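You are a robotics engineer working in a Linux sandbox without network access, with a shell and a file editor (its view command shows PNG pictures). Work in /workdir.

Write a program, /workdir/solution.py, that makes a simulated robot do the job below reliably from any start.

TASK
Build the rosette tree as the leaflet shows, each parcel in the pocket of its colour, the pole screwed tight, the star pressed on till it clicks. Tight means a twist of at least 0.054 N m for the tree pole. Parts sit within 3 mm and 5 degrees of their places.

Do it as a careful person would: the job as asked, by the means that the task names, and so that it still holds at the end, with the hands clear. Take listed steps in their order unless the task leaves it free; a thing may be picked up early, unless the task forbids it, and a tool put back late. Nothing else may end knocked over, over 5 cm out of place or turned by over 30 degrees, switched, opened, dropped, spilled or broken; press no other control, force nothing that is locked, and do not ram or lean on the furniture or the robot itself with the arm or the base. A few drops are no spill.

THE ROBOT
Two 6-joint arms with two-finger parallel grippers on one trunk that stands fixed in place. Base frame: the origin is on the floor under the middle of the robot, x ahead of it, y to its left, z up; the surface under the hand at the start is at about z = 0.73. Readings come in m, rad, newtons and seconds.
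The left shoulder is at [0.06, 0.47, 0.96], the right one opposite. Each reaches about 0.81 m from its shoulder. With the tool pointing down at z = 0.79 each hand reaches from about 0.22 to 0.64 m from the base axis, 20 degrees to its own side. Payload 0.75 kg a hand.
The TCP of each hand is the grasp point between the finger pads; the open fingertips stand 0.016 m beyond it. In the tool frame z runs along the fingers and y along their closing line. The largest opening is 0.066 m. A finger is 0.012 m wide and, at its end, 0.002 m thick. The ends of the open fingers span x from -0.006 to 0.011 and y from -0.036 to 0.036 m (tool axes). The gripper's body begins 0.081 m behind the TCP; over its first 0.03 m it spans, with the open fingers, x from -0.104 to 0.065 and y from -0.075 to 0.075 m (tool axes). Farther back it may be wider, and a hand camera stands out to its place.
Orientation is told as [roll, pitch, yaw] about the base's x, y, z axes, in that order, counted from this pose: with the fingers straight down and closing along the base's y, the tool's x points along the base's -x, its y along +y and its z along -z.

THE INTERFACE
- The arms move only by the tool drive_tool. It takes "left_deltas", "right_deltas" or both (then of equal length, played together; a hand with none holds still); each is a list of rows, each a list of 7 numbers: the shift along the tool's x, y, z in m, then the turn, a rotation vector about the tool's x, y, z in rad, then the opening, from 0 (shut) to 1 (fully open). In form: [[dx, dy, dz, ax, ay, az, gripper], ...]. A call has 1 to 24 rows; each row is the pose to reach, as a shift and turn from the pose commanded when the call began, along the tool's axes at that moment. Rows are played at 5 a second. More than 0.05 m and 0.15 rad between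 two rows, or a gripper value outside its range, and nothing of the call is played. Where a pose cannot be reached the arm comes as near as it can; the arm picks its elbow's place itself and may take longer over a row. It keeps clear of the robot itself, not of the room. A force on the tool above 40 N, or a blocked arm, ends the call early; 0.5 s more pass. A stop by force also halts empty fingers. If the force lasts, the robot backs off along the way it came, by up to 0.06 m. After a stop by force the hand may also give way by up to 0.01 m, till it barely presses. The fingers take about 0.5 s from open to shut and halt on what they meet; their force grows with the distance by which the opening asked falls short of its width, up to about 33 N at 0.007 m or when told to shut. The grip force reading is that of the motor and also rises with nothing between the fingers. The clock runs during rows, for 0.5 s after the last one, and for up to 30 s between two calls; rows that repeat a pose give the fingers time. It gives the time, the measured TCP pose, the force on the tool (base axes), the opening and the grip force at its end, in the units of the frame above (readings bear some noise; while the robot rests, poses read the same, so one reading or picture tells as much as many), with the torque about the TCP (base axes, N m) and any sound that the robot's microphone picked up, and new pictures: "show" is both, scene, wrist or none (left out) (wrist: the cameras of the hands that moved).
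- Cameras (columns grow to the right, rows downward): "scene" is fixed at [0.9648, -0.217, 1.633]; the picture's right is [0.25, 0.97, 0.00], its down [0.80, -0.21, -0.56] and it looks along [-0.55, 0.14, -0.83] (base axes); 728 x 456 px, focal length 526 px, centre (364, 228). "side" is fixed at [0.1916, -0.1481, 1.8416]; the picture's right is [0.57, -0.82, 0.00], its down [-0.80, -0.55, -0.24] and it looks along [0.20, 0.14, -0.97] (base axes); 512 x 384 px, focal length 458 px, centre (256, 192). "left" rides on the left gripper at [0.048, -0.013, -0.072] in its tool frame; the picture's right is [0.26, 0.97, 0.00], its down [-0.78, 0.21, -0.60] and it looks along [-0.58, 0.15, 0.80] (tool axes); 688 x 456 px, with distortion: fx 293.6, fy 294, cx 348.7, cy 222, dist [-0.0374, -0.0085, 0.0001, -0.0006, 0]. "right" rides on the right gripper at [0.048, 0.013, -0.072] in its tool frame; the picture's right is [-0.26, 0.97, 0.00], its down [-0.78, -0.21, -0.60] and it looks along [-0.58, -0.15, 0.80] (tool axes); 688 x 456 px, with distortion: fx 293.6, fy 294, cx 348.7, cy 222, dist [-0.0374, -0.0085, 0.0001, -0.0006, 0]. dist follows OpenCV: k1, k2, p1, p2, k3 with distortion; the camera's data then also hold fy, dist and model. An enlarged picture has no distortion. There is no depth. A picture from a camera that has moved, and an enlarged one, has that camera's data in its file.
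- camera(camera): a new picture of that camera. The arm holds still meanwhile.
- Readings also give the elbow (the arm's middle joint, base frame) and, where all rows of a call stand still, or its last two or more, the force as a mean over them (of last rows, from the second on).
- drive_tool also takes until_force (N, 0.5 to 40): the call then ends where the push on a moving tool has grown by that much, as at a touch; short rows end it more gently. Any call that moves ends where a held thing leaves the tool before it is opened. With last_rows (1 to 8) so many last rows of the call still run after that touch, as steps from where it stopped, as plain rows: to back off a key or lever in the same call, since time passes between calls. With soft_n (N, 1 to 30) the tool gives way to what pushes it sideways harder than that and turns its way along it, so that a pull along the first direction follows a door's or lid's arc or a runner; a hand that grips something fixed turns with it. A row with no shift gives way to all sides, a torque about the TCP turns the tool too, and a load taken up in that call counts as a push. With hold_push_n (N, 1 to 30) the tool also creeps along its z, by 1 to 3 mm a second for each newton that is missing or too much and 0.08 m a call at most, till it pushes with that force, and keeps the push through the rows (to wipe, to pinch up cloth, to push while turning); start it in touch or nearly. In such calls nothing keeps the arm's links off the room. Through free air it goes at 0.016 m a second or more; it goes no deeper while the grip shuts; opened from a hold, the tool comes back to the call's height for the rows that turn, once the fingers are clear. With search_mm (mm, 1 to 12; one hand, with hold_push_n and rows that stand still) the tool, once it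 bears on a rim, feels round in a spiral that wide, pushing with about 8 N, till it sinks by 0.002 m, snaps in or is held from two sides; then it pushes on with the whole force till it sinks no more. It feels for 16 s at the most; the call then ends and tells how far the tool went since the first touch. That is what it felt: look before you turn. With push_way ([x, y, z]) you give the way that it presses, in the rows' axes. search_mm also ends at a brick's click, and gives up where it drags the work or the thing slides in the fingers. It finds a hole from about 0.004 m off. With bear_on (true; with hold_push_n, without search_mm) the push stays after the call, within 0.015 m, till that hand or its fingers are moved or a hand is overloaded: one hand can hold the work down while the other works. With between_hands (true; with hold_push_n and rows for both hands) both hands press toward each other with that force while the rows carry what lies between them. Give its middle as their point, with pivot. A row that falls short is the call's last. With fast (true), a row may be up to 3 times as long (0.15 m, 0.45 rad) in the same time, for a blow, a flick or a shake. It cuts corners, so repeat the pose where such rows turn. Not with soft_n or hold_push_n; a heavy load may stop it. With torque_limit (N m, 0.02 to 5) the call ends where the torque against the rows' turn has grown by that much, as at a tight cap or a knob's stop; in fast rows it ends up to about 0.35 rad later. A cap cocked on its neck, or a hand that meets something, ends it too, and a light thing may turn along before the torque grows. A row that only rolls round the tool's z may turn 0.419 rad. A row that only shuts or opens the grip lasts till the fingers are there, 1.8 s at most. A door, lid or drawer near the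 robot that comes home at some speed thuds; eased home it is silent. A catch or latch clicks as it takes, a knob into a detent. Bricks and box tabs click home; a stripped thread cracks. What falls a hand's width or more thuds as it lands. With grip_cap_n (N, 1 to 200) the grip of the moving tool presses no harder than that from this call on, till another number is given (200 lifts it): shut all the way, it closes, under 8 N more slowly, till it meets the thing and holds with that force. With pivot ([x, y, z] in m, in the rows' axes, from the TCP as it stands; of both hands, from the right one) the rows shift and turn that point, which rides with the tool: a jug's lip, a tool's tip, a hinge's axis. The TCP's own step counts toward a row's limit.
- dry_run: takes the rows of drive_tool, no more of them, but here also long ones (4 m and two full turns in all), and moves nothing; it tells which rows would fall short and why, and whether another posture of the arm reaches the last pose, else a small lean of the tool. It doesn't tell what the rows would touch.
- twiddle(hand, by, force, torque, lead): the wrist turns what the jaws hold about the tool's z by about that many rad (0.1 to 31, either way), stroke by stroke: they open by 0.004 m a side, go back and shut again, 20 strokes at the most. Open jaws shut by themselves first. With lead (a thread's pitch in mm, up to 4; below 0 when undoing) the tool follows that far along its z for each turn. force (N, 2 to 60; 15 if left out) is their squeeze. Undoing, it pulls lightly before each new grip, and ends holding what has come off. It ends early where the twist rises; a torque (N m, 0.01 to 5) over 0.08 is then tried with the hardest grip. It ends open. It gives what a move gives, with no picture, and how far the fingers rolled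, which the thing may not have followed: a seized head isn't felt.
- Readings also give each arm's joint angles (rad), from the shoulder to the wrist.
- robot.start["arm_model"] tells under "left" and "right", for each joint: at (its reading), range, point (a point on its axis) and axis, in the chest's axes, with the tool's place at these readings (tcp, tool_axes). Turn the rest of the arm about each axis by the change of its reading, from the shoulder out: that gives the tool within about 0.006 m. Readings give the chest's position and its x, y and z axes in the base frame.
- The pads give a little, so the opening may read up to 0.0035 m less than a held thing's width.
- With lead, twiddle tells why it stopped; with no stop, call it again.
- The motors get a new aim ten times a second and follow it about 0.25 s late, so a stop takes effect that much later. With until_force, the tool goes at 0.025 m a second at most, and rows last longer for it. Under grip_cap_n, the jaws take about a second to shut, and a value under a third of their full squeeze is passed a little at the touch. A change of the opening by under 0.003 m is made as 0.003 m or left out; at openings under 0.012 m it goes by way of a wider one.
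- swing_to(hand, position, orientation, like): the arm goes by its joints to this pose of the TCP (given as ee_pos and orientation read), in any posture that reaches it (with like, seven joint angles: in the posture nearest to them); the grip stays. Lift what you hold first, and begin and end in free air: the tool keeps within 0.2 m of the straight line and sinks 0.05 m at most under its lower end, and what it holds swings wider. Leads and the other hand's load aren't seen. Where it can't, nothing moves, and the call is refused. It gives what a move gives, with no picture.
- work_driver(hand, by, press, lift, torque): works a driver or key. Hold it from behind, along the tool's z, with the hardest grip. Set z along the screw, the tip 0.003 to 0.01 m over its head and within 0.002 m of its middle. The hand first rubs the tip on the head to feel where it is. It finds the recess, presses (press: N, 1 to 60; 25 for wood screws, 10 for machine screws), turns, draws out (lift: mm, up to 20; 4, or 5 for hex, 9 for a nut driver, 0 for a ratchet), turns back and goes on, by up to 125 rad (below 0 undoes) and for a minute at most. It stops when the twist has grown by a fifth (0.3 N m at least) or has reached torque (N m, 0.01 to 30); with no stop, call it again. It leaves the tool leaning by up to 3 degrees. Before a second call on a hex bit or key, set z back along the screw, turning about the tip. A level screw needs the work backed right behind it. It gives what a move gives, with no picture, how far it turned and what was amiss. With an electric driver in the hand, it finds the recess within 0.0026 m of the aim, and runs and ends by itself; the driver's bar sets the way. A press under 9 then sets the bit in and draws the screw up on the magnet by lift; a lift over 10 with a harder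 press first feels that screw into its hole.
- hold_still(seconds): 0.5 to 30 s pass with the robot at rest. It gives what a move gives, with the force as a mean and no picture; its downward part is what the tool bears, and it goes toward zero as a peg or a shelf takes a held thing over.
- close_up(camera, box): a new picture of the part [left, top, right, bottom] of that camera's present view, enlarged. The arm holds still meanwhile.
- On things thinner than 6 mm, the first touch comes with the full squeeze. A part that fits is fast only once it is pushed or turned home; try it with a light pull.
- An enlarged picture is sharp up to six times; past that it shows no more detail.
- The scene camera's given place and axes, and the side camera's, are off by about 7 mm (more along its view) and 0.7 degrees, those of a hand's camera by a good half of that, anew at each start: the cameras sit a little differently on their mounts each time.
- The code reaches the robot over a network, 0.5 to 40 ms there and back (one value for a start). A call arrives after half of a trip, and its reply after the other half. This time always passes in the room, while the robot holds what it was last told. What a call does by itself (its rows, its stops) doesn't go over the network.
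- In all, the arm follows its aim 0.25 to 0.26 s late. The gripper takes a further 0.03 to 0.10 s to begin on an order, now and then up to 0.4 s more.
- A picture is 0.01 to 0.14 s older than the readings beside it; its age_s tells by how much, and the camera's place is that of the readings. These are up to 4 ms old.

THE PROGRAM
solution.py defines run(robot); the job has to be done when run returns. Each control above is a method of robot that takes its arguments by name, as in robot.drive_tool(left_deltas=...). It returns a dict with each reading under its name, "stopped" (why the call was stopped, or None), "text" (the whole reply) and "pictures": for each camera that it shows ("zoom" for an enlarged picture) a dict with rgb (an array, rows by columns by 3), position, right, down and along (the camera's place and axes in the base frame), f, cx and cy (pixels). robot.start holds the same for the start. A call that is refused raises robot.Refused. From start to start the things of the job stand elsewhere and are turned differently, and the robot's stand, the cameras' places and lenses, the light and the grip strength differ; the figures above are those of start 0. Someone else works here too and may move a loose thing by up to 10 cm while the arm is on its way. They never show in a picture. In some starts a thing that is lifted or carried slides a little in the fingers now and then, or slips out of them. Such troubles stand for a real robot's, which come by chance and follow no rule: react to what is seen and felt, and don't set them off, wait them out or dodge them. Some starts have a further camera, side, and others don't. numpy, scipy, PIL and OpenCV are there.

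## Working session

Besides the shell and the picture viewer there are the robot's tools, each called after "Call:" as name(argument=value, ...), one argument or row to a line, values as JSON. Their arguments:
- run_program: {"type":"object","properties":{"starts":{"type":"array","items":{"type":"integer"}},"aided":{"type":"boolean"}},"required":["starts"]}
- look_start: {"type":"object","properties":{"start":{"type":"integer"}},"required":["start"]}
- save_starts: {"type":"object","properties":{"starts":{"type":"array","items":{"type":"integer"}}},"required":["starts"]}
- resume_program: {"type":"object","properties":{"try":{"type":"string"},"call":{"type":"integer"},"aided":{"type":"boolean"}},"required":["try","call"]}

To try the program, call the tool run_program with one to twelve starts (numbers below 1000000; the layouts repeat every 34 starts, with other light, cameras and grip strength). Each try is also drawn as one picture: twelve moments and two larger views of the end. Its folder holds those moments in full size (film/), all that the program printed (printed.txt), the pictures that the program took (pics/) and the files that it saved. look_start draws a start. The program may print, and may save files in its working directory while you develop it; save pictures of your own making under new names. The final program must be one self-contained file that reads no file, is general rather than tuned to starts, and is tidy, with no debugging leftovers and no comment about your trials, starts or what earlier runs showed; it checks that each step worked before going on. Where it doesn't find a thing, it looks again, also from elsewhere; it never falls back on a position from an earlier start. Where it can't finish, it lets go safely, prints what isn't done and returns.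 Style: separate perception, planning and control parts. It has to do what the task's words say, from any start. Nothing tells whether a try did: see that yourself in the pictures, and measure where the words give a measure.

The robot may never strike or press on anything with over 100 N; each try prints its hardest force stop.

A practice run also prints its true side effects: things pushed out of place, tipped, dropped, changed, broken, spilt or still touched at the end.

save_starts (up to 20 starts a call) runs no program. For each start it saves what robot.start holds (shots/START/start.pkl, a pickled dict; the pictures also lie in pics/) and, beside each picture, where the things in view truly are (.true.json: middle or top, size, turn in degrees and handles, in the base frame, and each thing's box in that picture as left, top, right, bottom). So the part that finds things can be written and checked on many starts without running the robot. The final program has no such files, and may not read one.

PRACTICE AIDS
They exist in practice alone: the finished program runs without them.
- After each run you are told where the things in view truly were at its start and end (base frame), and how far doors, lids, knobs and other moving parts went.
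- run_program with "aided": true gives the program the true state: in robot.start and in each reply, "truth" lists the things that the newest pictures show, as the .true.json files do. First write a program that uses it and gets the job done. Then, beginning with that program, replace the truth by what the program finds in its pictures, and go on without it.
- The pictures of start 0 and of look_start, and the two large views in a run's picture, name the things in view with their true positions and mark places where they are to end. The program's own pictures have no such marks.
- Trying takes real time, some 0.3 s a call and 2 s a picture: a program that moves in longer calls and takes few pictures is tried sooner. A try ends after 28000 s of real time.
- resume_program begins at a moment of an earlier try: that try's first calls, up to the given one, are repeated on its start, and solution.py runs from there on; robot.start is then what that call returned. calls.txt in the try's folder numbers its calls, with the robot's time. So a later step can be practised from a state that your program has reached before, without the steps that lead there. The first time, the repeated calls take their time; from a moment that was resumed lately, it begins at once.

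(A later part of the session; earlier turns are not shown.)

```bash
cd /workdir && cat src/52_sights.py src/55_choose.py src/47_gauge.py; cat tmp/q6.py
```

```text
# =============================================================================================
# Planning: where to look from
# =============================================================================================

SURVEY = [(0.30, 0.42, 1.02, 0.0, -0.25), (0.42, 0.54, 0.98, -0.2, 0.0), (0.54, 0.42, 1.06, 0.1, 0.0),
          (0.42, 0.42, 0.98, 0.5, 0.0), (0.42, 0.30, 0.92, 1.1, 0.3), (0.35, 0.25, 0.87, 0.6, 0.2),
          (0.23, 0.30, 0.98, 0.0, -0.3), (0.33, 0.22, 0.98, 0.2, -0.2), (0.28, 0.00, 0.93, 0.9, 0.1),
          (0.36, 0.05, 0.95, 0.1, 0.15), (0.40, 0.12, 0.90, 0.9, 0.6), (0.40, 0.20, 1.02, 0.2, 0.8),
          (0.50, 0.20, 1.07, 0.3, 0.1), (0.50, 0.10, 1.07, 0.7, 0.4), (0.58, 0.32, 1.07, 0.4, 0.15)]
PARKED = (0.25, 0.5, 1.1, 0.0, 0.3)


def posture(arm, x, outward, z, inward, lean):
    """An arm's joints for a pose that is given for either side alike."""
    side = np.sign(arm.links.shoulder[1])
    return arm.links.inverse(Pose(tool_axes(-side * inward, lean), [x, side * outward, z]))


def survey_postures(arm, count):
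    """The postures of an arm's survey; they are different ones each time."""
    change = np.array([0.025, 0.04, 0.02, 0.25, 0.1]) * np.sin(count * np.array([2.0, 1.3, 0.5, 4.4, 3.6]))
    postures = [posture(arm, *(stop + change)) for stop in SURVEY]
    return [q for q in postures if q is not None and arm.links.within_limits(q)]


def poses_around(tool, backs, sides, ups):
    """A tool's pose, shifted by millimetres away from where its camera looks, sideways and up."""
    side = tool.R[:, 1]
    axes = np.array([np.cross(UP, side), side, UP]) / 1000
    return [tool.shifted(np.array(shift) @ axes) for shift in itertools.product(backs, sides, ups)]


def poses_facing(arm, point, leans=(0.45, 0.75, 1.0)):
    """Tool poses that point at a place from some way off, on an arm's side of it."""
    headings = math.atan2(*(point - arm.links.shoulder)[1::-1]) + np.linspace(-1, 1, 9)
    return [backed_off(Pose(tool_axes(heading, lean), point), distance)
            for heading, lean, distance in itertools.product(headings, leans, (0.07, 0.12, 0.18, 0.25, 0.32))]


def insight(arm, tool, targets, screens):
    """What a picture taken at a tool pose would tell about the targets' place, as an information matrix."""
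    camera, screens = arm.camera_at(tool), [*screens, (fingers(arm.width), tool)]
    outlines = [pose.apply(solid.outline(pose.inverse().apply(camera.pose.p), 0.003)[0]) for solid, pose in targets]
    shown = np.prod([in_sight(camera, points, screens, 15).sum() / max(len(points), 10) for points in outlines])
    ray = np.concatenate(outlines).mean(0) - camera.pose.p
    return shown ** (3 / len(targets)) * (np.eye(3) - np.outer(unit(ray), unit(ray))) / (ray @ ray)


def vantages(arm, room, tools, near, targets, screens, last=None):
    """The joints for the two tool poses that together show some targets, each a solid with its pose, best.

    With a `last` pose from which it will be seen in any case, only one more is chosen.
    """
    figure, options = Figure(arm, arm.width), []
    for tool in tools:
        q = arm.links.inverse(tool, near)
        if q is not None and arm.links.within_limits(q) and (cost := posture_cost(arm.links, q[None])) < 6:
            told = insight(arm, tool, targets, screens)
            if np.trace(told) > 8 and room.clearance(figure.at(q)) > 0.01:
                options.append((told / (1 + cost), [q]))
    pairs = itertools.product(options, [(insight(arm, last, targets, screens), [])]) if last else itertools.combinations(options, 2)
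    best = max(pairs, key=lambda pair: np.linalg.eigvalsh(pair[0][0] + pair[1][0])[0], default=None)
    if not best:
        raise Trouble(f"the {arm.side} arm finds no place to look from")
    return best[0][1] + best[1][1]
# =============================================================================================
# Planning: which hand takes and puts a part, and how
# =============================================================================================

Run = collections.namedtuple("Run", "cost arm grasp opening poses joints")
Run.__doc__ = "A way for the tool through some poses that has been found reachable and free."
Errand = collections.namedtuple("Errand", "cost part take spot")
Errand.__doc__ = "A part to take, and the pose to put it down in, or None if it goes to its seat."

HOVER, BACK_OFF, WIDE_GAP, NARROW_GAP = 0.06, 0.055, 0.014, 0.008


def cheapest(options):
    return min(filter(None, options), key=lambda option: option.cost, default=None)


def backed_off(tool, distance=BACK_OFF):
    return tool.shifted(-distance * tool.R[:, 2])


def best_run(arm, grasp, candidates, near, apart, gap=WIDE_GAP):
    """The best of some lists of poses; the hand may graze the blocks `near` and shuns those `apart`."""
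    rated = [Run(posture_cost(arm.links, joints), arm, grasp, grasp.width + gap, poses, joints)
             for poses in candidates for joints in joint_runs(arm.links, poses)]
    figure, near, apart, best = Figure(arm, grasp.width + gap), Room(near), Room(apart), None
    for run in sorted(rated, key=lambda run: run.cost):
        if run.cost >= (best.cost if best else 20):
            break
        least = 0.02
        for balls in map(figure.at, run.joints[::-1]):
            least = min(least, apart.clearance(balls))
            if least < 0.001 or near.clearance(balls) < -0.0025:
                break
        else:
            best = cheapest([best, run._replace(cost=run.cost + ((0.02 - least) / 0.012) ** 4)])
    return best


class Planner:
    RELAY_COST = 4

    def __init__(self, scene, arms):
        self.scene, self.arms = scene, arms

    def other(self, arm):
        return next(other for other in self.arms if other is not arm)

    def room(self, arm, more=()):
        """All that an arm has to keep clear of."""
        scene, other = self.scene, self.other(arm)
        load = other.part.blocks_at(other.pose @ other.hold) if other.part else []
        return Room([*scene.ground(), *scene.tree(), *scene.things(), *arm_blocks(other, other.q), *load, *more])

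    def take(self, arm, part, grasp, lying):
        """The best way down to a part that lies, or is to lie, in some pose."""
        scene, tools = self.scene, [pose @ grasp.pose for pose in part.alike(lying)]
        if part.kind == "pole":
            candidates = [[backed_off(tool), tool.shifted(UP * HOVER), tool] for tool in tools]
        else:
            candidates = [[tool.shifted(UP * HOVER * share) for share in (1, 0.35, 0)] for tool in tools]
        afloat = np.clip(Room(scene.ground()).distances(lying.apply(part.solid.quads.reshape(-1, 3))).min(), -0.01, 0.003)
        near = [(frame.shifted(afloat * UP), shape) for frame, shape in scene.ground()] + part.blocks_at(lying)
        apart = scene.tree() + scene.things(part)
        for gap, cost in [(WIDE_GAP, grasp.cost), (NARROW_GAP, grasp.cost + 2)]:
            run = best_run(arm, grasp, candidates, near, apart, gap)
            if run:
                return run._replace(cost=run.cost + cost)

    def put(self, arm, part, grasp, hold):
        """The best way to bring a part to its seat and to leave it; `hold` is its pose in the tool's frame."""
        scene, candidates = self.scene, []
        if part.kind == "pole":
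            return self.stroke(arm, grasp, hold)
        for seat in scene.seats(part):
            rise = 0.04 if part.kind == "parcel" else scene.pole.pose.p[2] - seat.p[2] + part.height + 0.025
            for tool in (pose @ hold.inverse() for pose in part.alike(seat)):
                candidates.append([tool.shifted(seat.R[:, 2] * rise * share) for share in (1, 0.6, 0.3, 0)] + [backed_off(tool)])
        return best_run(arm, grasp, candidates, scene.ground() + scene.tree(), scene.things(part))

    def stroke(self, arm, grasp, hold):
        """The longest good clockwise turn of the hand round the standing pole."""
        scene, pole = self.scene, self.scene.pole
        tools = [pose @ hold.inverse() for pose in pole.alike(scene.seats(pole)[0])][::-1] * 2
        for count in range(7, 2, -1):
            candidates = [[tools[k].shifted(UP * 0.04)] + tools[k:k + count] for k in range(pole.turns)]
            run = best_run(arm, grasp, candidates, scene.ground(), scene.tree() + scene.things(pole))
            if run and run.cost < 15 - 1.5 * count:
                return run._replace(cost=run.cost + 1.5 * (7 - count))

    def seating_costs(self, part):
        """What it costs to seat a part, for each arm and grasp with which that can be done."""
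        return {(arm, grasp): run.cost for arm in self.arms for grasp in part.grasps
                if grasp.exact and (run := self.put(arm, part, grasp, grasp.pose.inverse()))}

    def direct(self, part, lying, costs):
        """The best way to take a part so that it can go straight to its seat."""
        best = None
        for (arm, grasp), cost in sorted(costs.items(), key=lambda item: item[1] + item[0][1].cost):
            if not best or cost + grasp.cost < best.cost:
                take = self.take(arm, part, grasp, lying)
                best = cheapest([best, take and Errand(take.cost + cost, part, take, None)])
        return best

    def spots(self, part):
        """Poses in which a part can lie on free mat before the tree, those with most room first."""
        scene = self.scene
        low, high = scene.mat + np.array([[1], [-1]]) * (0.03 if part.kind == "rosette" else 0.05)
        grid = np.mgrid[low[0]:high[0]:0.015, low[1]:high[1]:0.015].reshape(2, -1).T
        grid = grid[(grid[:, 0] < scene.base.p[0]) & (np.linalg.norm(grid - scene.base.p[:2], axis=1) > 0.13)]
        points = np.c_[grid, np.full(len(grid), scene.mat_top + 0.004)]
        size = np.linalg.norm(part.solid.quads - [0, 0, part.middle], axis=2).max()
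        spare = Room(scene.tree() + scene.things(part)).distances(points).min(0) - size
        while spare.max(initial=0) > 0.004:
            point = points[np.minimum(spare, 0.04).argmax()]
            spare[np.linalg.norm(points - point, axis=1) < 0.04] = 0
            yield from (Pose(R, point + UP * (height - 0.004) - R[:, 2] * part.middle)
                        for R, height in part.rests[::4])

    def relay(self, part, costs, limit=np.inf):
        """The best way to shift a part to a spot from which it can be taken for its seat."""
        takes = [self.take(arm, part, grasp, part.pose) for arm in self.arms for grasp in part.grasps]
        takes, best = sorted(filter(None, takes), key=lambda run: run.cost)[:5], None
        for count, spot in enumerate(self.spots(part) if takes else ()):
            if limit < self.RELAY_COST + takes[0].cost + count / 8:
                break
            onward = self.direct(part, spot, costs)
            for take in takes if onward else ():
                cost = self.RELAY_COST + take.cost + onward.cost
                down = cost < limit and self.take(take.arm, part, take.grasp.firm, spot)
                if down and cost + down.cost - down.grasp.cost < limit:
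                    limit = cost + down.cost - down.grasp.cost
                    best = Errand(limit, part, take, spot)
        return best

    def errand(self, wanted):
        """The best errand that brings on a part like the wanted one, or None."""
        parts = [part for part in self.scene.loose() if part.name == wanted.name and part.pose]
        costs = self.seating_costs(wanted)
        best = cheapest(self.direct(part, part.pose, costs) for part in parts)
        for part in parts if wanted.kind != "pole" else ():
            if not best or best.cost > 2 * self.RELAY_COST:
                best = cheapest([best, self.relay(part, costs, best.cost if best else np.inf)])
        return best

    def clearing(self, wanted):
        """An errand that shifts a part which lies in the way of the wanted one, or None."""
        others = [part for part in self.scene.loose() if part.pose and part is not wanted and part.kind != "pole"]
        for part in sorted(others, key=lambda part: np.linalg.norm(part.centre - wanted.centre))[:4]:
            pose, part.pose = part.pose, None
            freed, part.pose = self.errand(wanted), pose
            if freed and (errand := self.relay(part, {(arm, grasp): 0 for arm in self.arms for grasp in part.grasps if grasp.exact})):
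                return errand

    def next_errand(self):
        """The best errand for the parts that are due, or else one that makes room for them, or None."""
        due = self.scene.due()
        return (cheapest(map(self.errand, {part.name: part for part in due}.values()))
                or next(filter(None, (self.clearing(part) for part in due if part.pose)), None))

    def rescue(self):
        """An errand that shifts a part now which the growing tree would put out of reach, or None."""
        loose = self.scene.loose()
        poses, hard = [part.pose for part in loose], []
        for wanted in loose:
            errand = self.errand(wanted)
            part = errand.part if errand else next(part for part in self.scene.loose() if part.name == wanted.name)
            if part.pose and part.kind != "pole" and (not errand or errand.cost > 3 * self.RELAY_COST):
                hard.append((part, self.seating_costs(part), errand.cost - self.RELAY_COST if errand else np.inf))
            part.pose, part.placed = self.scene.seats(part)[0], True
        for part, pose in zip(loose, poses):
            part.pose, part.placed = pose, False
        return next(filter(None, (self.relay(*case) for case in hard)), None)
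# =============================================================================================
# Perception: measuring things from close by
# =============================================================================================

def sight_axes(view, point):
    """The line of sight to a point, and the level and the rising direction square to it."""
    ray = unit(point - view.pose.p)
    side = unit(np.cross(UP, ray))
    return np.array([ray, side, np.cross(ray, side)])


def gauge(solid, views, pose, spread, reach, screens=()):
    """Fits a solid to close views, seeking it across the first line of sight and then along it."""
    ray, side, rise = sight_axes(views[0], pose.apply(solid.quads.mean((0, 1))))
    steep = ray[2] < -0.35
    axes = np.array([side, np.cross(side, UP) if steep else rise])
    fits = [Fit(solid, views, pose, spread, screens=screens).refine()]
    for radius in (reach, 0.003):
        fit = Fit(solid, views[:1], pose, spread, screens=screens).search(radius, radius / 8, axes).refine()
        if len(views) > 1:
            fit = Fit(solid, views, fit.pose, spread, screens=screens).search(0.006, 0.0007, np.array([ray, side])).refine()
        fits.append(fit)
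    return max(fits, key=lambda fit: fit.support)


def gauge_lying(part, views, rivals, reach, screens):
    """Fits a part where it is believed to lie, and tries some rival poses if that is not convincing."""
    fit = gauge(part.solid, views, part.pose, part.spread, reach, screens)
    if fit.support > part.sure + 0.2:
        return fit
    rival = best_fit(part.solid, views, rivals, 1.4 * reach, screens)
    return clearly_better(fit, gauge(part.solid, views, rival.pose, rival.spread, 0.004, screens), 0.06)


def gauge_pivoting(attempt, pose, tool, shifts):
    """Fits a thing that may have tipped between the fingers; `attempt` makes a fit from a pose and its spread."""
    closing, pads = tool.R[:, 1], tool.apply(PADS)
    spread = np.zeros((6, 6))
    spread[:3, :3], spread[3:, 3:] = shifts, 0.1 ** 2 * np.outer(closing, closing) + 0.03 ** 2 * np.eye(3)
    fit = attempt(pose, spread)
    if fit.support > 0.7:
        return fit
    rivals = [attempt(pose.turned(rot_exp(angle * closing), pads), spread) for angle in (-0.6, -0.4, -0.2, 0.2, 0.4, 0.6)]
    return clearly_better(fit, max(rivals, key=lambda rival: rival.support), 0.1)


def gauge_held(solid, view, pose, screens):
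    """Fits a solid in the hand whose camera took the view. It may have slid, but hardly come nearer."""
    ray, side, _ = sight_axes(view, view.tool.p)
    shifts = 0.003 ** 2 * np.outer(UP, UP) + 0.0007 ** 2 * (np.eye(3) - np.outer(ray, ray)) + 0.00015 ** 2 * np.eye(3)

    def attempt(start, spread):
        return Fit(solid, [view], start, spread, screens=screens).search(0.005, 0.0006, np.array([side, UP])).refine()
    return gauge_pivoting(attempt, pose, view.tool, shifts)


def gauge_shown(solid, views, pose, hand, screens):
    """Fits a solid in the other hand, given as its fingers with their pose; the arms disagree by millimetres."""
    def attempt(start, spread):
        rough = gauge(solid, views, start, spread, 0.01, screens)
        shape, tool = hand
        return Fit(solid, views, rough.pose, spread, screens=[*screens, (shape, tool.shifted(rough.pose.p - start.p))]).refine()
    return gauge_pivoting(attempt, pose, hand[1], 0.004 ** 2 * np.eye(3))


def gauge_gap(view, base, screens):
    """How high the pole's foot stands over the base: the uppermost edge that crosses the pole's front."""
    _, side, _ = sight_axes(view, base.p)
    angles = np.linspace(-0.9, 0.9, 25)[:, None]
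    arc = base.p + 0.005 * (np.cos(angles) * np.cross(UP, side) + np.sin(angles) * side)
    arc = arc[in_sight(view, arc - 0.001 * UP, screens)]
    if len(arc) < 5:
        raise Trouble("the pole's foot is hidden")
    heights = np.arange(-0.001, 0.009, 0.0001)
    colours = np.log(sample(view.blurred(1), view.project(arc + heights[:, None, None] * base.R[:, 2])) + 6).mean(1)
    edges = np.linalg.norm(colours[4:] - colours[:-4], axis=1)
    return heights[2:-2][edges > 0.12].max(initial=0.0) - 0.0002
exec(open('tmp/d3.py').read())
b,f,room,s,g=pickle.load(open('tmp/route.pkl','rb')); L=f.arm.links
for q in (s,g):
    t=L.forward(q); B=f.at(q); d=(room.distances(B[:,:3])-B[:,3]).min(1); k=d.argsort()[:3]
    print(q.round(2),mm(t.p),t.R[:,2].round(2),[(mm(room.p[i]),round(d[i]*1e3,1)) for i in k],len(detours(L,q)),[round(room.clearance(f.at(x))*1e3) for x in detours(L,q)])
print(f.arm.part and f.arm.part.name,[p.name for p in b.scene.parts if p.placed])
```

```bash
cd /workdir && cat src/30_views.py src/35_fit.py src/40_map.py
```

```text
# =============================================================================================
# Perception: pictures and self-calibration
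# =============================================================================================

class View:
    """A picture with its camera; `read` is the camera's pose as told, `pose` the true one."""

    def __init__(self, picture, side):
        self.side = side
        self.rgb = np.ascontiguousarray(picture["rgb"])
        f = picture["f"]
        self.K = np.array([[f, 0, picture["cx"]], [0, picture.get("fy", f), picture["cy"]], [0, 0, 1.0]])
        self.dist = np.array(picture.get("dist", np.zeros(5)), float)
        axes = np.array([picture["right"], picture["down"], picture["along"]]).T
        self.read = self.pose = Pose(Rotation.from_matrix(axes).as_matrix(), picture["position"])
        self.size = self.rgb.shape[1::-1]
        self.screens = []

    def blurred(self, sigma):
        return self.blurred_to(max(-1, round(2 * math.log2(sigma))))

    @functools.lru_cache(8)
    def blurred_to(self, half_octaves):
        return cv2.GaussianBlur(self.rgb.astype(np.float32), (0, 0), 2 ** (half_octaves / 2))

    def project(self, points):
        """Pixels of world points; those behind or far beside the camera land outside."""
        local = (np.asarray(points) - self.pose.p) @ self.pose.R
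        xy = local[..., :2] / np.maximum(local[..., 2:], 1e-4)
        r2 = np.minimum((xy ** 2).sum(-1, keepdims=True), 3.0)
        xy = xy * (1 + r2 * (self.dist[0] + r2 * self.dist[1]))
        return xy * [self.K[0, 0], self.K[1, 1]] + self.K[:2, 2]

    def normalised(self, pixels):
        pixels = np.asarray(pixels, float).reshape(-1, 1, 2)
        return cv2.undistortPointsIter(pixels, self.K, self.dist, None, None, (3, 20, 1e-9))[:, 0]

    def rays(self, pixels):
        xy = self.normalised(pixels)
        return unit(np.c_[xy, np.ones(len(xy))]) @ self.pose.R.T

    def onto_level(self, pixels, height):
        rays = self.rays(pixels)
        return self.pose.p + rays * ((height - self.pose.p[2]) / rays[:, 2:])

    def inside(self, pixels, border=0):
        return ((pixels >= border) & (pixels <= np.array(self.size) - 1 - border)).all(-1)


def find_features(view, sift):
    """SIFT features away from the black fingers: normalised places and descriptors."""
    grey = cv2.cvtColor(view.rgb, cv2.COLOR_RGB2GRAY)
    bright = np.percentile(grey, 80)
    dark = (cv2.GaussianBlur(view.rgb.max(2), (0, 0), 1.5) < 0.33 * bright).astype(np.uint8)
    dark = cv2.dilate(cv2.morphologyEx(dark, cv2.MORPH_OPEN, np.ones((15, 15))), np.ones((17, 17)))
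    keys, descriptors = sift.detectAndCompute(cv2.convertScaleAbs(grey, alpha=140 / bright), 1 - dark)
    return view.normalised([k.pt for k in keys]), np.sqrt(descriptors / descriptors.sum(1, keepdims=True))


def match_features(first, second):
    """Index pairs of features that look alike and agree on one relative pose."""
    distance = np.sqrt(np.maximum(2 - 2 * first[1] @ second[1].T, 0))
    best, nearest = distance.argmin(1), np.partition(distance, 1, axis=1)
    mutual = distance.argmin(0)[best] == np.arange(len(best))
    a = np.flatnonzero((nearest[:, 0] < 0.78 * nearest[:, 1]) & mutual)
    if len(a) < 16:
        return []
    _, agree = cv2.findEssentialMat(first[0][a], second[0][best[a]], np.eye(3), cv2.USAC_FAST, 0.99, 0.003, 300)
    if agree is None or agree.sum() < 12:
        return []
    a = a[agree.ravel() > 0]
    return zip(a, best[a])


def find_tracks(views):
    """Features seen in three views or more, as arrays: view index, track index, normalised place."""
    sift = cv2.SIFT_create(1000, contrastThreshold=0.02, enable_precise_upscale=True)
    features = [find_features(view, sift) for view in views]
    track_of = {}
    for i, j in itertools.combinations(range(len(views)), 2):
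        for a, b in match_features(features[i], features[j]):
            one, other = track_of.setdefault((i, a), {i: a}), track_of.setdefault((j, b), {j: b})
            if not one.keys() & other.keys():
                one.update(other)
                track_of.update(dict.fromkeys(other.items(), one))
    tracks = [t for t in {id(t): t for t in track_of.values()}.values() if len(t) >= 3]
    seen = [(i, k, features[i][0][a]) for k, track in enumerate(tracks) for i, a in track.items()]
    return tuple(np.array(column) for column in zip(*seen))


def sum_by(index, values):
    total = np.zeros((index.max() + 1,) + values.shape[1:])
    np.add.at(total, index, values)
    return total


def calibrate(arms, views):
    """Finds each arm's encoder offsets and its camera's mounting error by bundle adjustment.

    Gives the features' places in the world.
    """
    view_of, track_of, seen = find_tracks(views)
    prior = np.tile([0.03, 0.02, 0.02, 0.06, 0.06, 0.06] + [0.004] * 3 + [0.007] * 2, len(arms))

    def cameras(x):
        for arm, error in zip(arms.values(), x.reshape(len(arms), -1)):
            arm.offsets, arm.lens_error = error[:6].copy(), Pose(rot_exp([*error[9:], 0]), error[6:9])
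        poses = [arms[v.side].true_camera(v) for v in views]
        return np.array([c.p for c in poses]), np.array([c.R for c in poses])

    x = np.zeros(len(prior))
    P, R = cameras(x)
    rays = unit(np.einsum("nij,nj->ni", R[view_of], np.c_[seen, np.ones(len(seen))]))
    across = np.eye(3) - rays[:, :, None] * rays[:, None, :]
    points = np.linalg.solve(sum_by(track_of, across + 1e-3 * np.eye(3)),
                             sum_by(track_of, across @ P[view_of][..., None] + 1e-3 * (P[view_of] + 0.4 * rays)[..., None]))[..., 0]
    f = views[0].K[0, 0]
    for step in range(14):
        P, R = cameras(x)
        moves = [cameras(x + 1e-6 * e) for e in np.eye(len(x))]
        by_error = np.stack([np.c_[p - P, rot_log(r @ R.transpose(0, 2, 1))] for p, r in moves], -1) / 1e-6
        offset = points[track_of] - P[view_of]
        local = np.einsum("nji,nj->ni", R[view_of], offset)
        depth = np.maximum(local[:, 2:], 0.03)
        miss = (local[:, :2] / depth - seen) * f
        slope = np.concatenate([np.tile(np.eye(2), (len(miss), 1, 1)), -(local[:, :2] / depth)[..., None]], 2)
        J_point = f / depth[..., None] * slope @ R[view_of].transpose(0, 2, 1)
        J_error = np.concatenate([-J_point, np.cross(J_point, offset[:, None])], 2) @ by_error[view_of]
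        size = np.linalg.norm(miss, axis=1)
        weight = ((local[:, 2] > 0.03) / (1 + (size / max(0.6, 16 * 0.6 ** step)) ** 2) / 0.25)[:, None, None]
        to_error, to_point = (weight * J_error).transpose(0, 2, 1), (weight * J_point).transpose(0, 2, 1)
        inverse = np.linalg.inv(sum_by(track_of, to_point @ J_point) + 100 * np.eye(3))
        coupling, pull = sum_by(track_of, to_error @ J_point), sum_by(track_of, to_point @ miss[..., None])
        reduced = coupling @ inverse
        H = (to_error @ J_error).sum(0) + np.diag(prior ** -2) - (reduced @ coupling.transpose(0, 2, 1)).sum(0)
        g = (to_error @ miss[..., None]).sum(0)[:, 0] + x / prior ** 2 - (reduced @ pull).sum(0)[:, 0]
        change = -np.linalg.solve(H, g)
        points -= (inverse @ (pull + (change @ coupling)[..., None]))[..., 0]
        x += change
    for view, p, r in zip(views, *cameras(x)):
        view.pose, view.tool = Pose(r, p), arms[view.side].links.forward(view.motor + arms[view.side].offsets)
    return points[sum_by(track_of, 1.0 * (size < 1)) >= 3]
# =============================================================================================
# Perception: fitting a shape's edges to pictures
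# =============================================================================================

def sample(image, pixels):
    pixels = pixels.astype(np.float32)
    return cv2.remap(image, pixels[..., 0], pixels[..., 1], cv2.INTER_LINEAR, borderMode=cv2.BORDER_REPLICATE)


def in_sight(view, points, screens, border=4):
    """Which points are in a picture and not behind any of the screens, each a solid with its pose."""
    seen = view.inside(view.project(points), border)
    for screen, place in screens:
        back = place.inverse()
        seen &= ~screen.hides(back.apply(points), back.apply(view.pose.p))
    return seen


class Edges:
    """A solid's outline in one view: pixels, their normals, and how they follow a change of pose."""

    def __init__(self, solid, pose, view, spacing, screens):
        eye = view.pose.p
        points, along = solid.outline(pose.inverse().apply(eye), spacing)
        points, along = pose.apply(points), along @ pose.R.T
        seen = in_sight(view, points, screens)
        points, along, self.pixels = points[seen], along[seen], view.project(points[seen])
        slope = (view.project(points[:, None] + 1e-5 * np.eye(3)) - self.pixels[:, None]) / 1e-5
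        self.by_pose = np.concatenate([slope, np.cross((points - pose.p)[:, :, None], slope, axis=1)], 1)
        tangent = np.einsum("ni,nij->nj", along, slope)
        self.normals = unit(tangent[:, ::-1] * [1, -1] + 1e-9)
        self.scale = view.K[0, 0] / np.linalg.norm(points - eye, axis=1)
        self.weights = np.minimum(np.linalg.norm(tangent, axis=1) / self.scale, 1)
        self.view = view

    def profiles(self, reach, count=15):
        """The strength of the picture's edges at offsets, in pixels, across the outline."""
        step = max(0.5, reach * np.median(self.scale) / count)
        image = self.view.blurred(0.8 * step)
        offsets = np.arange(-count - 1, count + 2) * step
        colours = sample(image, self.pixels[:, None] + offsets[:, None] * self.normals[:, None])
        change = colours[:, 2:] - colours[:, :-2]
        change = np.linalg.norm(change + 1.5 * (change - change.mean(2, keepdims=True)), axis=2)
        return offsets[1:-1], change, colours.mean(2)[:, 1:-1] + 25

    def find(self, reach):
        """For each point the offset of the likeliest edge, and its weight."""
        offsets, change, brightness = self.profiles(reach)
        strength = change / brightness
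        strength = strength / (strength + 0.25)
        peak = (change[:, 1:-1] >= change[:, :-2]) & (change[:, 1:-1] > change[:, 2:])
        score = (strength ** 2 * np.exp(-2 * (offsets / offsets[-1]) ** 2))[:, 1:-1] * peak
        rows, best = np.arange(len(score)), score.argmax(1) + 1
        a, b, c = (change[rows, best + k] for k in (-1, 0, 1))
        fine = np.clip(0.5 * (c - a) / np.maximum(2 * b - a - c, 1e-6), -0.5, 0.5)
        return offsets[best] + fine * (offsets[1] - offsets[0]), strength[rows, best] * peak.any(1)

    def evidence(self, changes, grain):
        """How well the outline lies on edges after each of many small changes of pose."""
        step = max(1.0, grain * np.median(self.scale))
        image = self.view.blurred(0.7 * step)
        pixels = self.pixels + np.einsum("ki,nij->knj", changes, self.by_pose)
        one, other = (sample(image, pixels + side * step * self.normals) for side in (-1, 1))
        change = one - other
        change = np.linalg.norm(change + 1.5 * (change - change.mean(2, keepdims=True)), axis=2)
        strength = change / ((one + other).mean(2) / 2 + 25)
        return (strength / (strength + 0.5) * self.view.inside(pixels)) @ self.weights


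class Fit:
    """A solid's pose as found in some views; `support` is the share of its outline that is there."""

    LEAST_OUTLINE = 0.03

    def __init__(self, solid, views, pose, spread, spacing=0.001, screens=()):
        """`spread` is how far the pose may be from the guess: shifts and turns in base axes, or their covariance."""
        self.solid, self.views, self.spread, self.spacing = solid, views, spread, spacing
        self.guess = self.pose = pose
        self.prior = np.diag(np.array(spread, float) ** -2) if np.ndim(spread) == 1 else np.linalg.inv(spread)
        self.screens = [[*screens, *view.screens] for view in views]
        self.support = self.score = 0.0

    def edges(self):
        found = [Edges(self.solid, self.pose, v, self.spacing, s) for v, s in zip(self.views, self.screens)]
        return [edges for edges in found if len(edges.pixels)]

    def move(self, change):
        self.pose = Pose(rot_exp(change[3:]) @ self.pose.R, self.pose.p + change[:3])

    def search(self, radius, grain, axes=np.eye(3)[:2]):
        """Tries all shifts within a radius along two axes."""
        steps = np.arange(-int(radius / grain), int(radius / grain) + 1) * grain
        shifts = np.array([s for s in itertools.product(steps, steps) if math.hypot(*s) <= radius]) @ axes
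        changes, edges = np.c_[shifts, 0 * shifts], self.edges()
        if edges:
            scores = sum(e.evidence(changes, grain) for e in edges) / max(
                sum(e.weights.sum() for e in edges), self.LEAST_OUTLINE / self.spacing)
            self.move(changes[scores.argmax()])
            self.score, self.guess = scores.max(), self.pose
        return self

    def refine(self, reaches=(0.002, 0.0012, 0.0007, 0.0005)):
        for reach in reaches:
            edges = self.edges()
            if not edges:
                break
            found = [e.find(reach) for e in edges]
            scale = np.concatenate([e.scale for e in edges])
            miss = np.concatenate([offsets for offsets, _ in found]) / scale
            strength = np.concatenate([strength for _, strength in found])
            share = np.concatenate([e.weights for e in edges])
            J = np.concatenate([np.einsum("nij,nj->ni", e.by_pose, e.normals) for e in edges]) / scale[:, None]
            drift = np.r_[self.pose.p - self.guess.p, rot_log(self.pose.R @ self.guess.R.T)]
            change, noise = np.zeros(6), np.hypot(0.0002, 1 / scale)
            for width in (0.6, 0.4, 0.3, 0.25):
                left = miss - J @ change
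                weight = share * strength / noise ** 2 / (1 + (left / np.maximum(width * reach, 0.5 / scale)) ** 2) ** 2
                self.information = J.T @ (weight[:, None] * J) + self.prior
                change = np.linalg.solve(self.information, J.T @ (weight * miss) - self.prior @ drift)
            self.move(change)
            there = (np.abs(miss - J @ change) < noise) & (strength > 0.25)
            self.support = there @ share / max(share.sum(), self.LEAST_OUTLINE / self.spacing)
        return self


def best_fit(solid, views, guesses, reach, screens=()):
    """The best supported fit of a solid that starts from one of several poses with their spreads."""
    fits = [Fit(solid, views, pose, spread, 0.002, screens).search(reach, 0.002) for pose, spread in guesses]
    fits = sorted(fits, key=lambda fit: -fit.score)[:4 + len(fits) // 12]
    return max((fit.refine((0.003, 0.002, 0.0012, 0.0008)) for fit in fits), key=lambda fit: fit.support)


def clearly_better(fit, rival, margin):
    return rival if rival.support > fit.support + margin else fit
# =============================================================================================
# Perception: the table seen from above
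# =============================================================================================

def colour_cast(views):
    """One camera's colour cast, as logarithms, from the grey mat that fills the table's middle."""
    middle = np.stack(np.meshgrid(np.linspace(0.35, 0.6, 40), np.linspace(-0.25, 0.1, 60), MAT), -1)[:, :, 0]
    colours = []
    for view in views:
        pixels = view.project(middle)
        colours.append(sample(view.rgb, pixels)[sample(clear_share(view), pixels) > 127])
    colours = np.log(np.concatenate(colours) + 6.0)
    return np.median(colours - colours[:, 1:2], 0).astype(np.float32)


def clear_share(view, screens=()):
    """An image that fades from 255 to 0 towards the picture's border and towards what screens it."""
    clear = np.pad(np.ones((view.size[1] - 2, view.size[0] - 2), np.uint8), 1)
    for solid, pose in [*view.screens, *screens]:
        quads = pose.apply(solid.quads)
        ahead = ((quads - view.pose.p) @ view.pose.R[:, 2] > 0.005).all(1)
        for quad in view.project(quads[ahead]):
            cv2.fillConvexPoly(clear, quad.astype(np.int32), 0)
    return np.uint8(255 * np.clip((cv2.distanceTransform(clear, cv2.DIST_L2, 3) - 4) / 40, 0, 1) ** 2)


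def kernel(radius, inner=-1):
    """Offsets, as complex numbers, and weights that average over a disc or a ring of cells."""
    steps = np.arange(-int(radius), int(radius) + 1)
    offsets = steps[:, None] + 1j * steps
    within = (abs(offsets) <= radius) & (abs(offsets) > inner)
    return offsets, (within / within.sum()).astype(np.float32)


def mean_within(image, radius, inner=-1):
    return cv2.filter2D(image, -1, kernel(radius, inner)[1])


class TopView:
    """Many pictures merged into one map of the table, a millimetre to the cell.

    Colours are logarithms, counted from those of the mat: `tint` has red over green as its real
    and blue over green as its imaginary part. Things are sharp at the height that it is made for.
    """

    CORNER, SHAPE, COARSE = np.array([0.14, -0.70]), (720, 1280), 8
    TINTS = {"red": 0.8 + 0.08j, "blue": -0.27 + 0.46j, "green": -0.6 - 0.3j, "gold": 0.27 - 0.9j,
             "brown": 0.31 - 0.28j, "wood": 0.15 - 0.21j}

    def __init__(self, layers, height):
        """Each layer is a view with its clear share and the logarithm of the mat's colour in it."""
        rows, columns = (np.arange(0, n, self.COARSE) + (self.COARSE - 1) / 2 for n in self.SHAPE)
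        xy = self.place(np.stack(np.meshgrid(rows, columns, indexing="ij"), -1))
        points = np.concatenate([xy, np.full(xy.shape[:2] + (1,), height)], -1)
        colours, total = np.zeros(self.SHAPE + (3,), np.float32), np.full(self.SHAPE, 1e-4, np.float32)
        for view, clear, grey in layers:
            rays = points - view.pose.p
            distance = np.linalg.norm(rays, axis=2)
            pixels = self.fine(view.project(points))
            weight = sample(clear, pixels) * self.fine((rays[..., 2] / distance) ** 6 / distance ** 3 / 255)
            logarithm = cv2.LUT(view.rgb, np.float32(np.log(np.arange(256) + 6)[None, :, None] - grey))
            colours += sample(logarithm, pixels) * weight[..., None]
            total += weight
        red, green, blue = np.moveaxis(colours / total[..., None], -1, 0)
        self.light, self.tint = (red + green + blue) / 3, red - green + 1j * (blue - green)
        self.seen = total > 0.01

    def fine(self, grid):
        return cv2.resize(grid.astype(np.float32), self.SHAPE[::-1])

    @classmethod
    def place(cls, cell):
        return cls.CORNER + np.asarray(cell) / 1000

    @classmethod
    def cell(cls, place):
        return np.round((np.asarray(place)[..., :2] - cls.CORNER) * 1000).astype(int)

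    def share(self, colour):
        """How much of each cell has a colour."""
        relative = self.tint / np.complex64(self.TINTS[colour])
        share = np.clip(relative.real, 0, 1) * np.exp(-(np.angle(relative) / 0.45) ** 2)
        return share * np.clip(-2.5 * self.light - 0.75, 0, 1) if colour == "brown" else share

    def holes(self):
        """How much each cell looks like the dark bore of a light hub."""
        return np.clip(mean_within(self.light, 10, 7) - mean_within(self.light, 4), 0, 0.4)

    def rim(self, place, radius):
        """How much the colour changes across most of a circle."""
        angles = np.arange(180).reshape(18, 10) * np.pi / 90
        circle = np.stack([np.sin(angles), np.cos(angles)], -1)
        inner, outer = (np.array([sample(layer, self.cell(place)[::-1] + (1000 * radius + offset) * circle).mean(1)
                                  for layer in (self.light / 3, self.tint.real.copy(), self.tint.imag.copy())]) for offset in (-6, 6))
        return np.median(np.linalg.norm(inner - outer, axis=0))

    def spokes(self, radius, inner):
        """How well the brightness in a ring round each cell runs in straight lines to that cell."""
        light = cv2.GaussianBlur(self.light, (0, 0), 0.8)
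        slope = (cv2.Sobel(light, -1, 0, 1) + 1j * cv2.Sobel(light, -1, 1, 0)) ** 2
        grain = cv2.GaussianBlur(np.dstack([slope.real, slope.imag, abs(slope)]), (0, 0), 1.5)
        offsets, weights = kernel(radius, inner)
        across = -np.exp(2j * np.angle(offsets)) * weights
        return sum(cv2.filter2D(grain[..., k] / (grain[..., 2] + 0.004), -1, part.astype(np.float32))
                   for k, part in enumerate((across.real, across.imag)))
```

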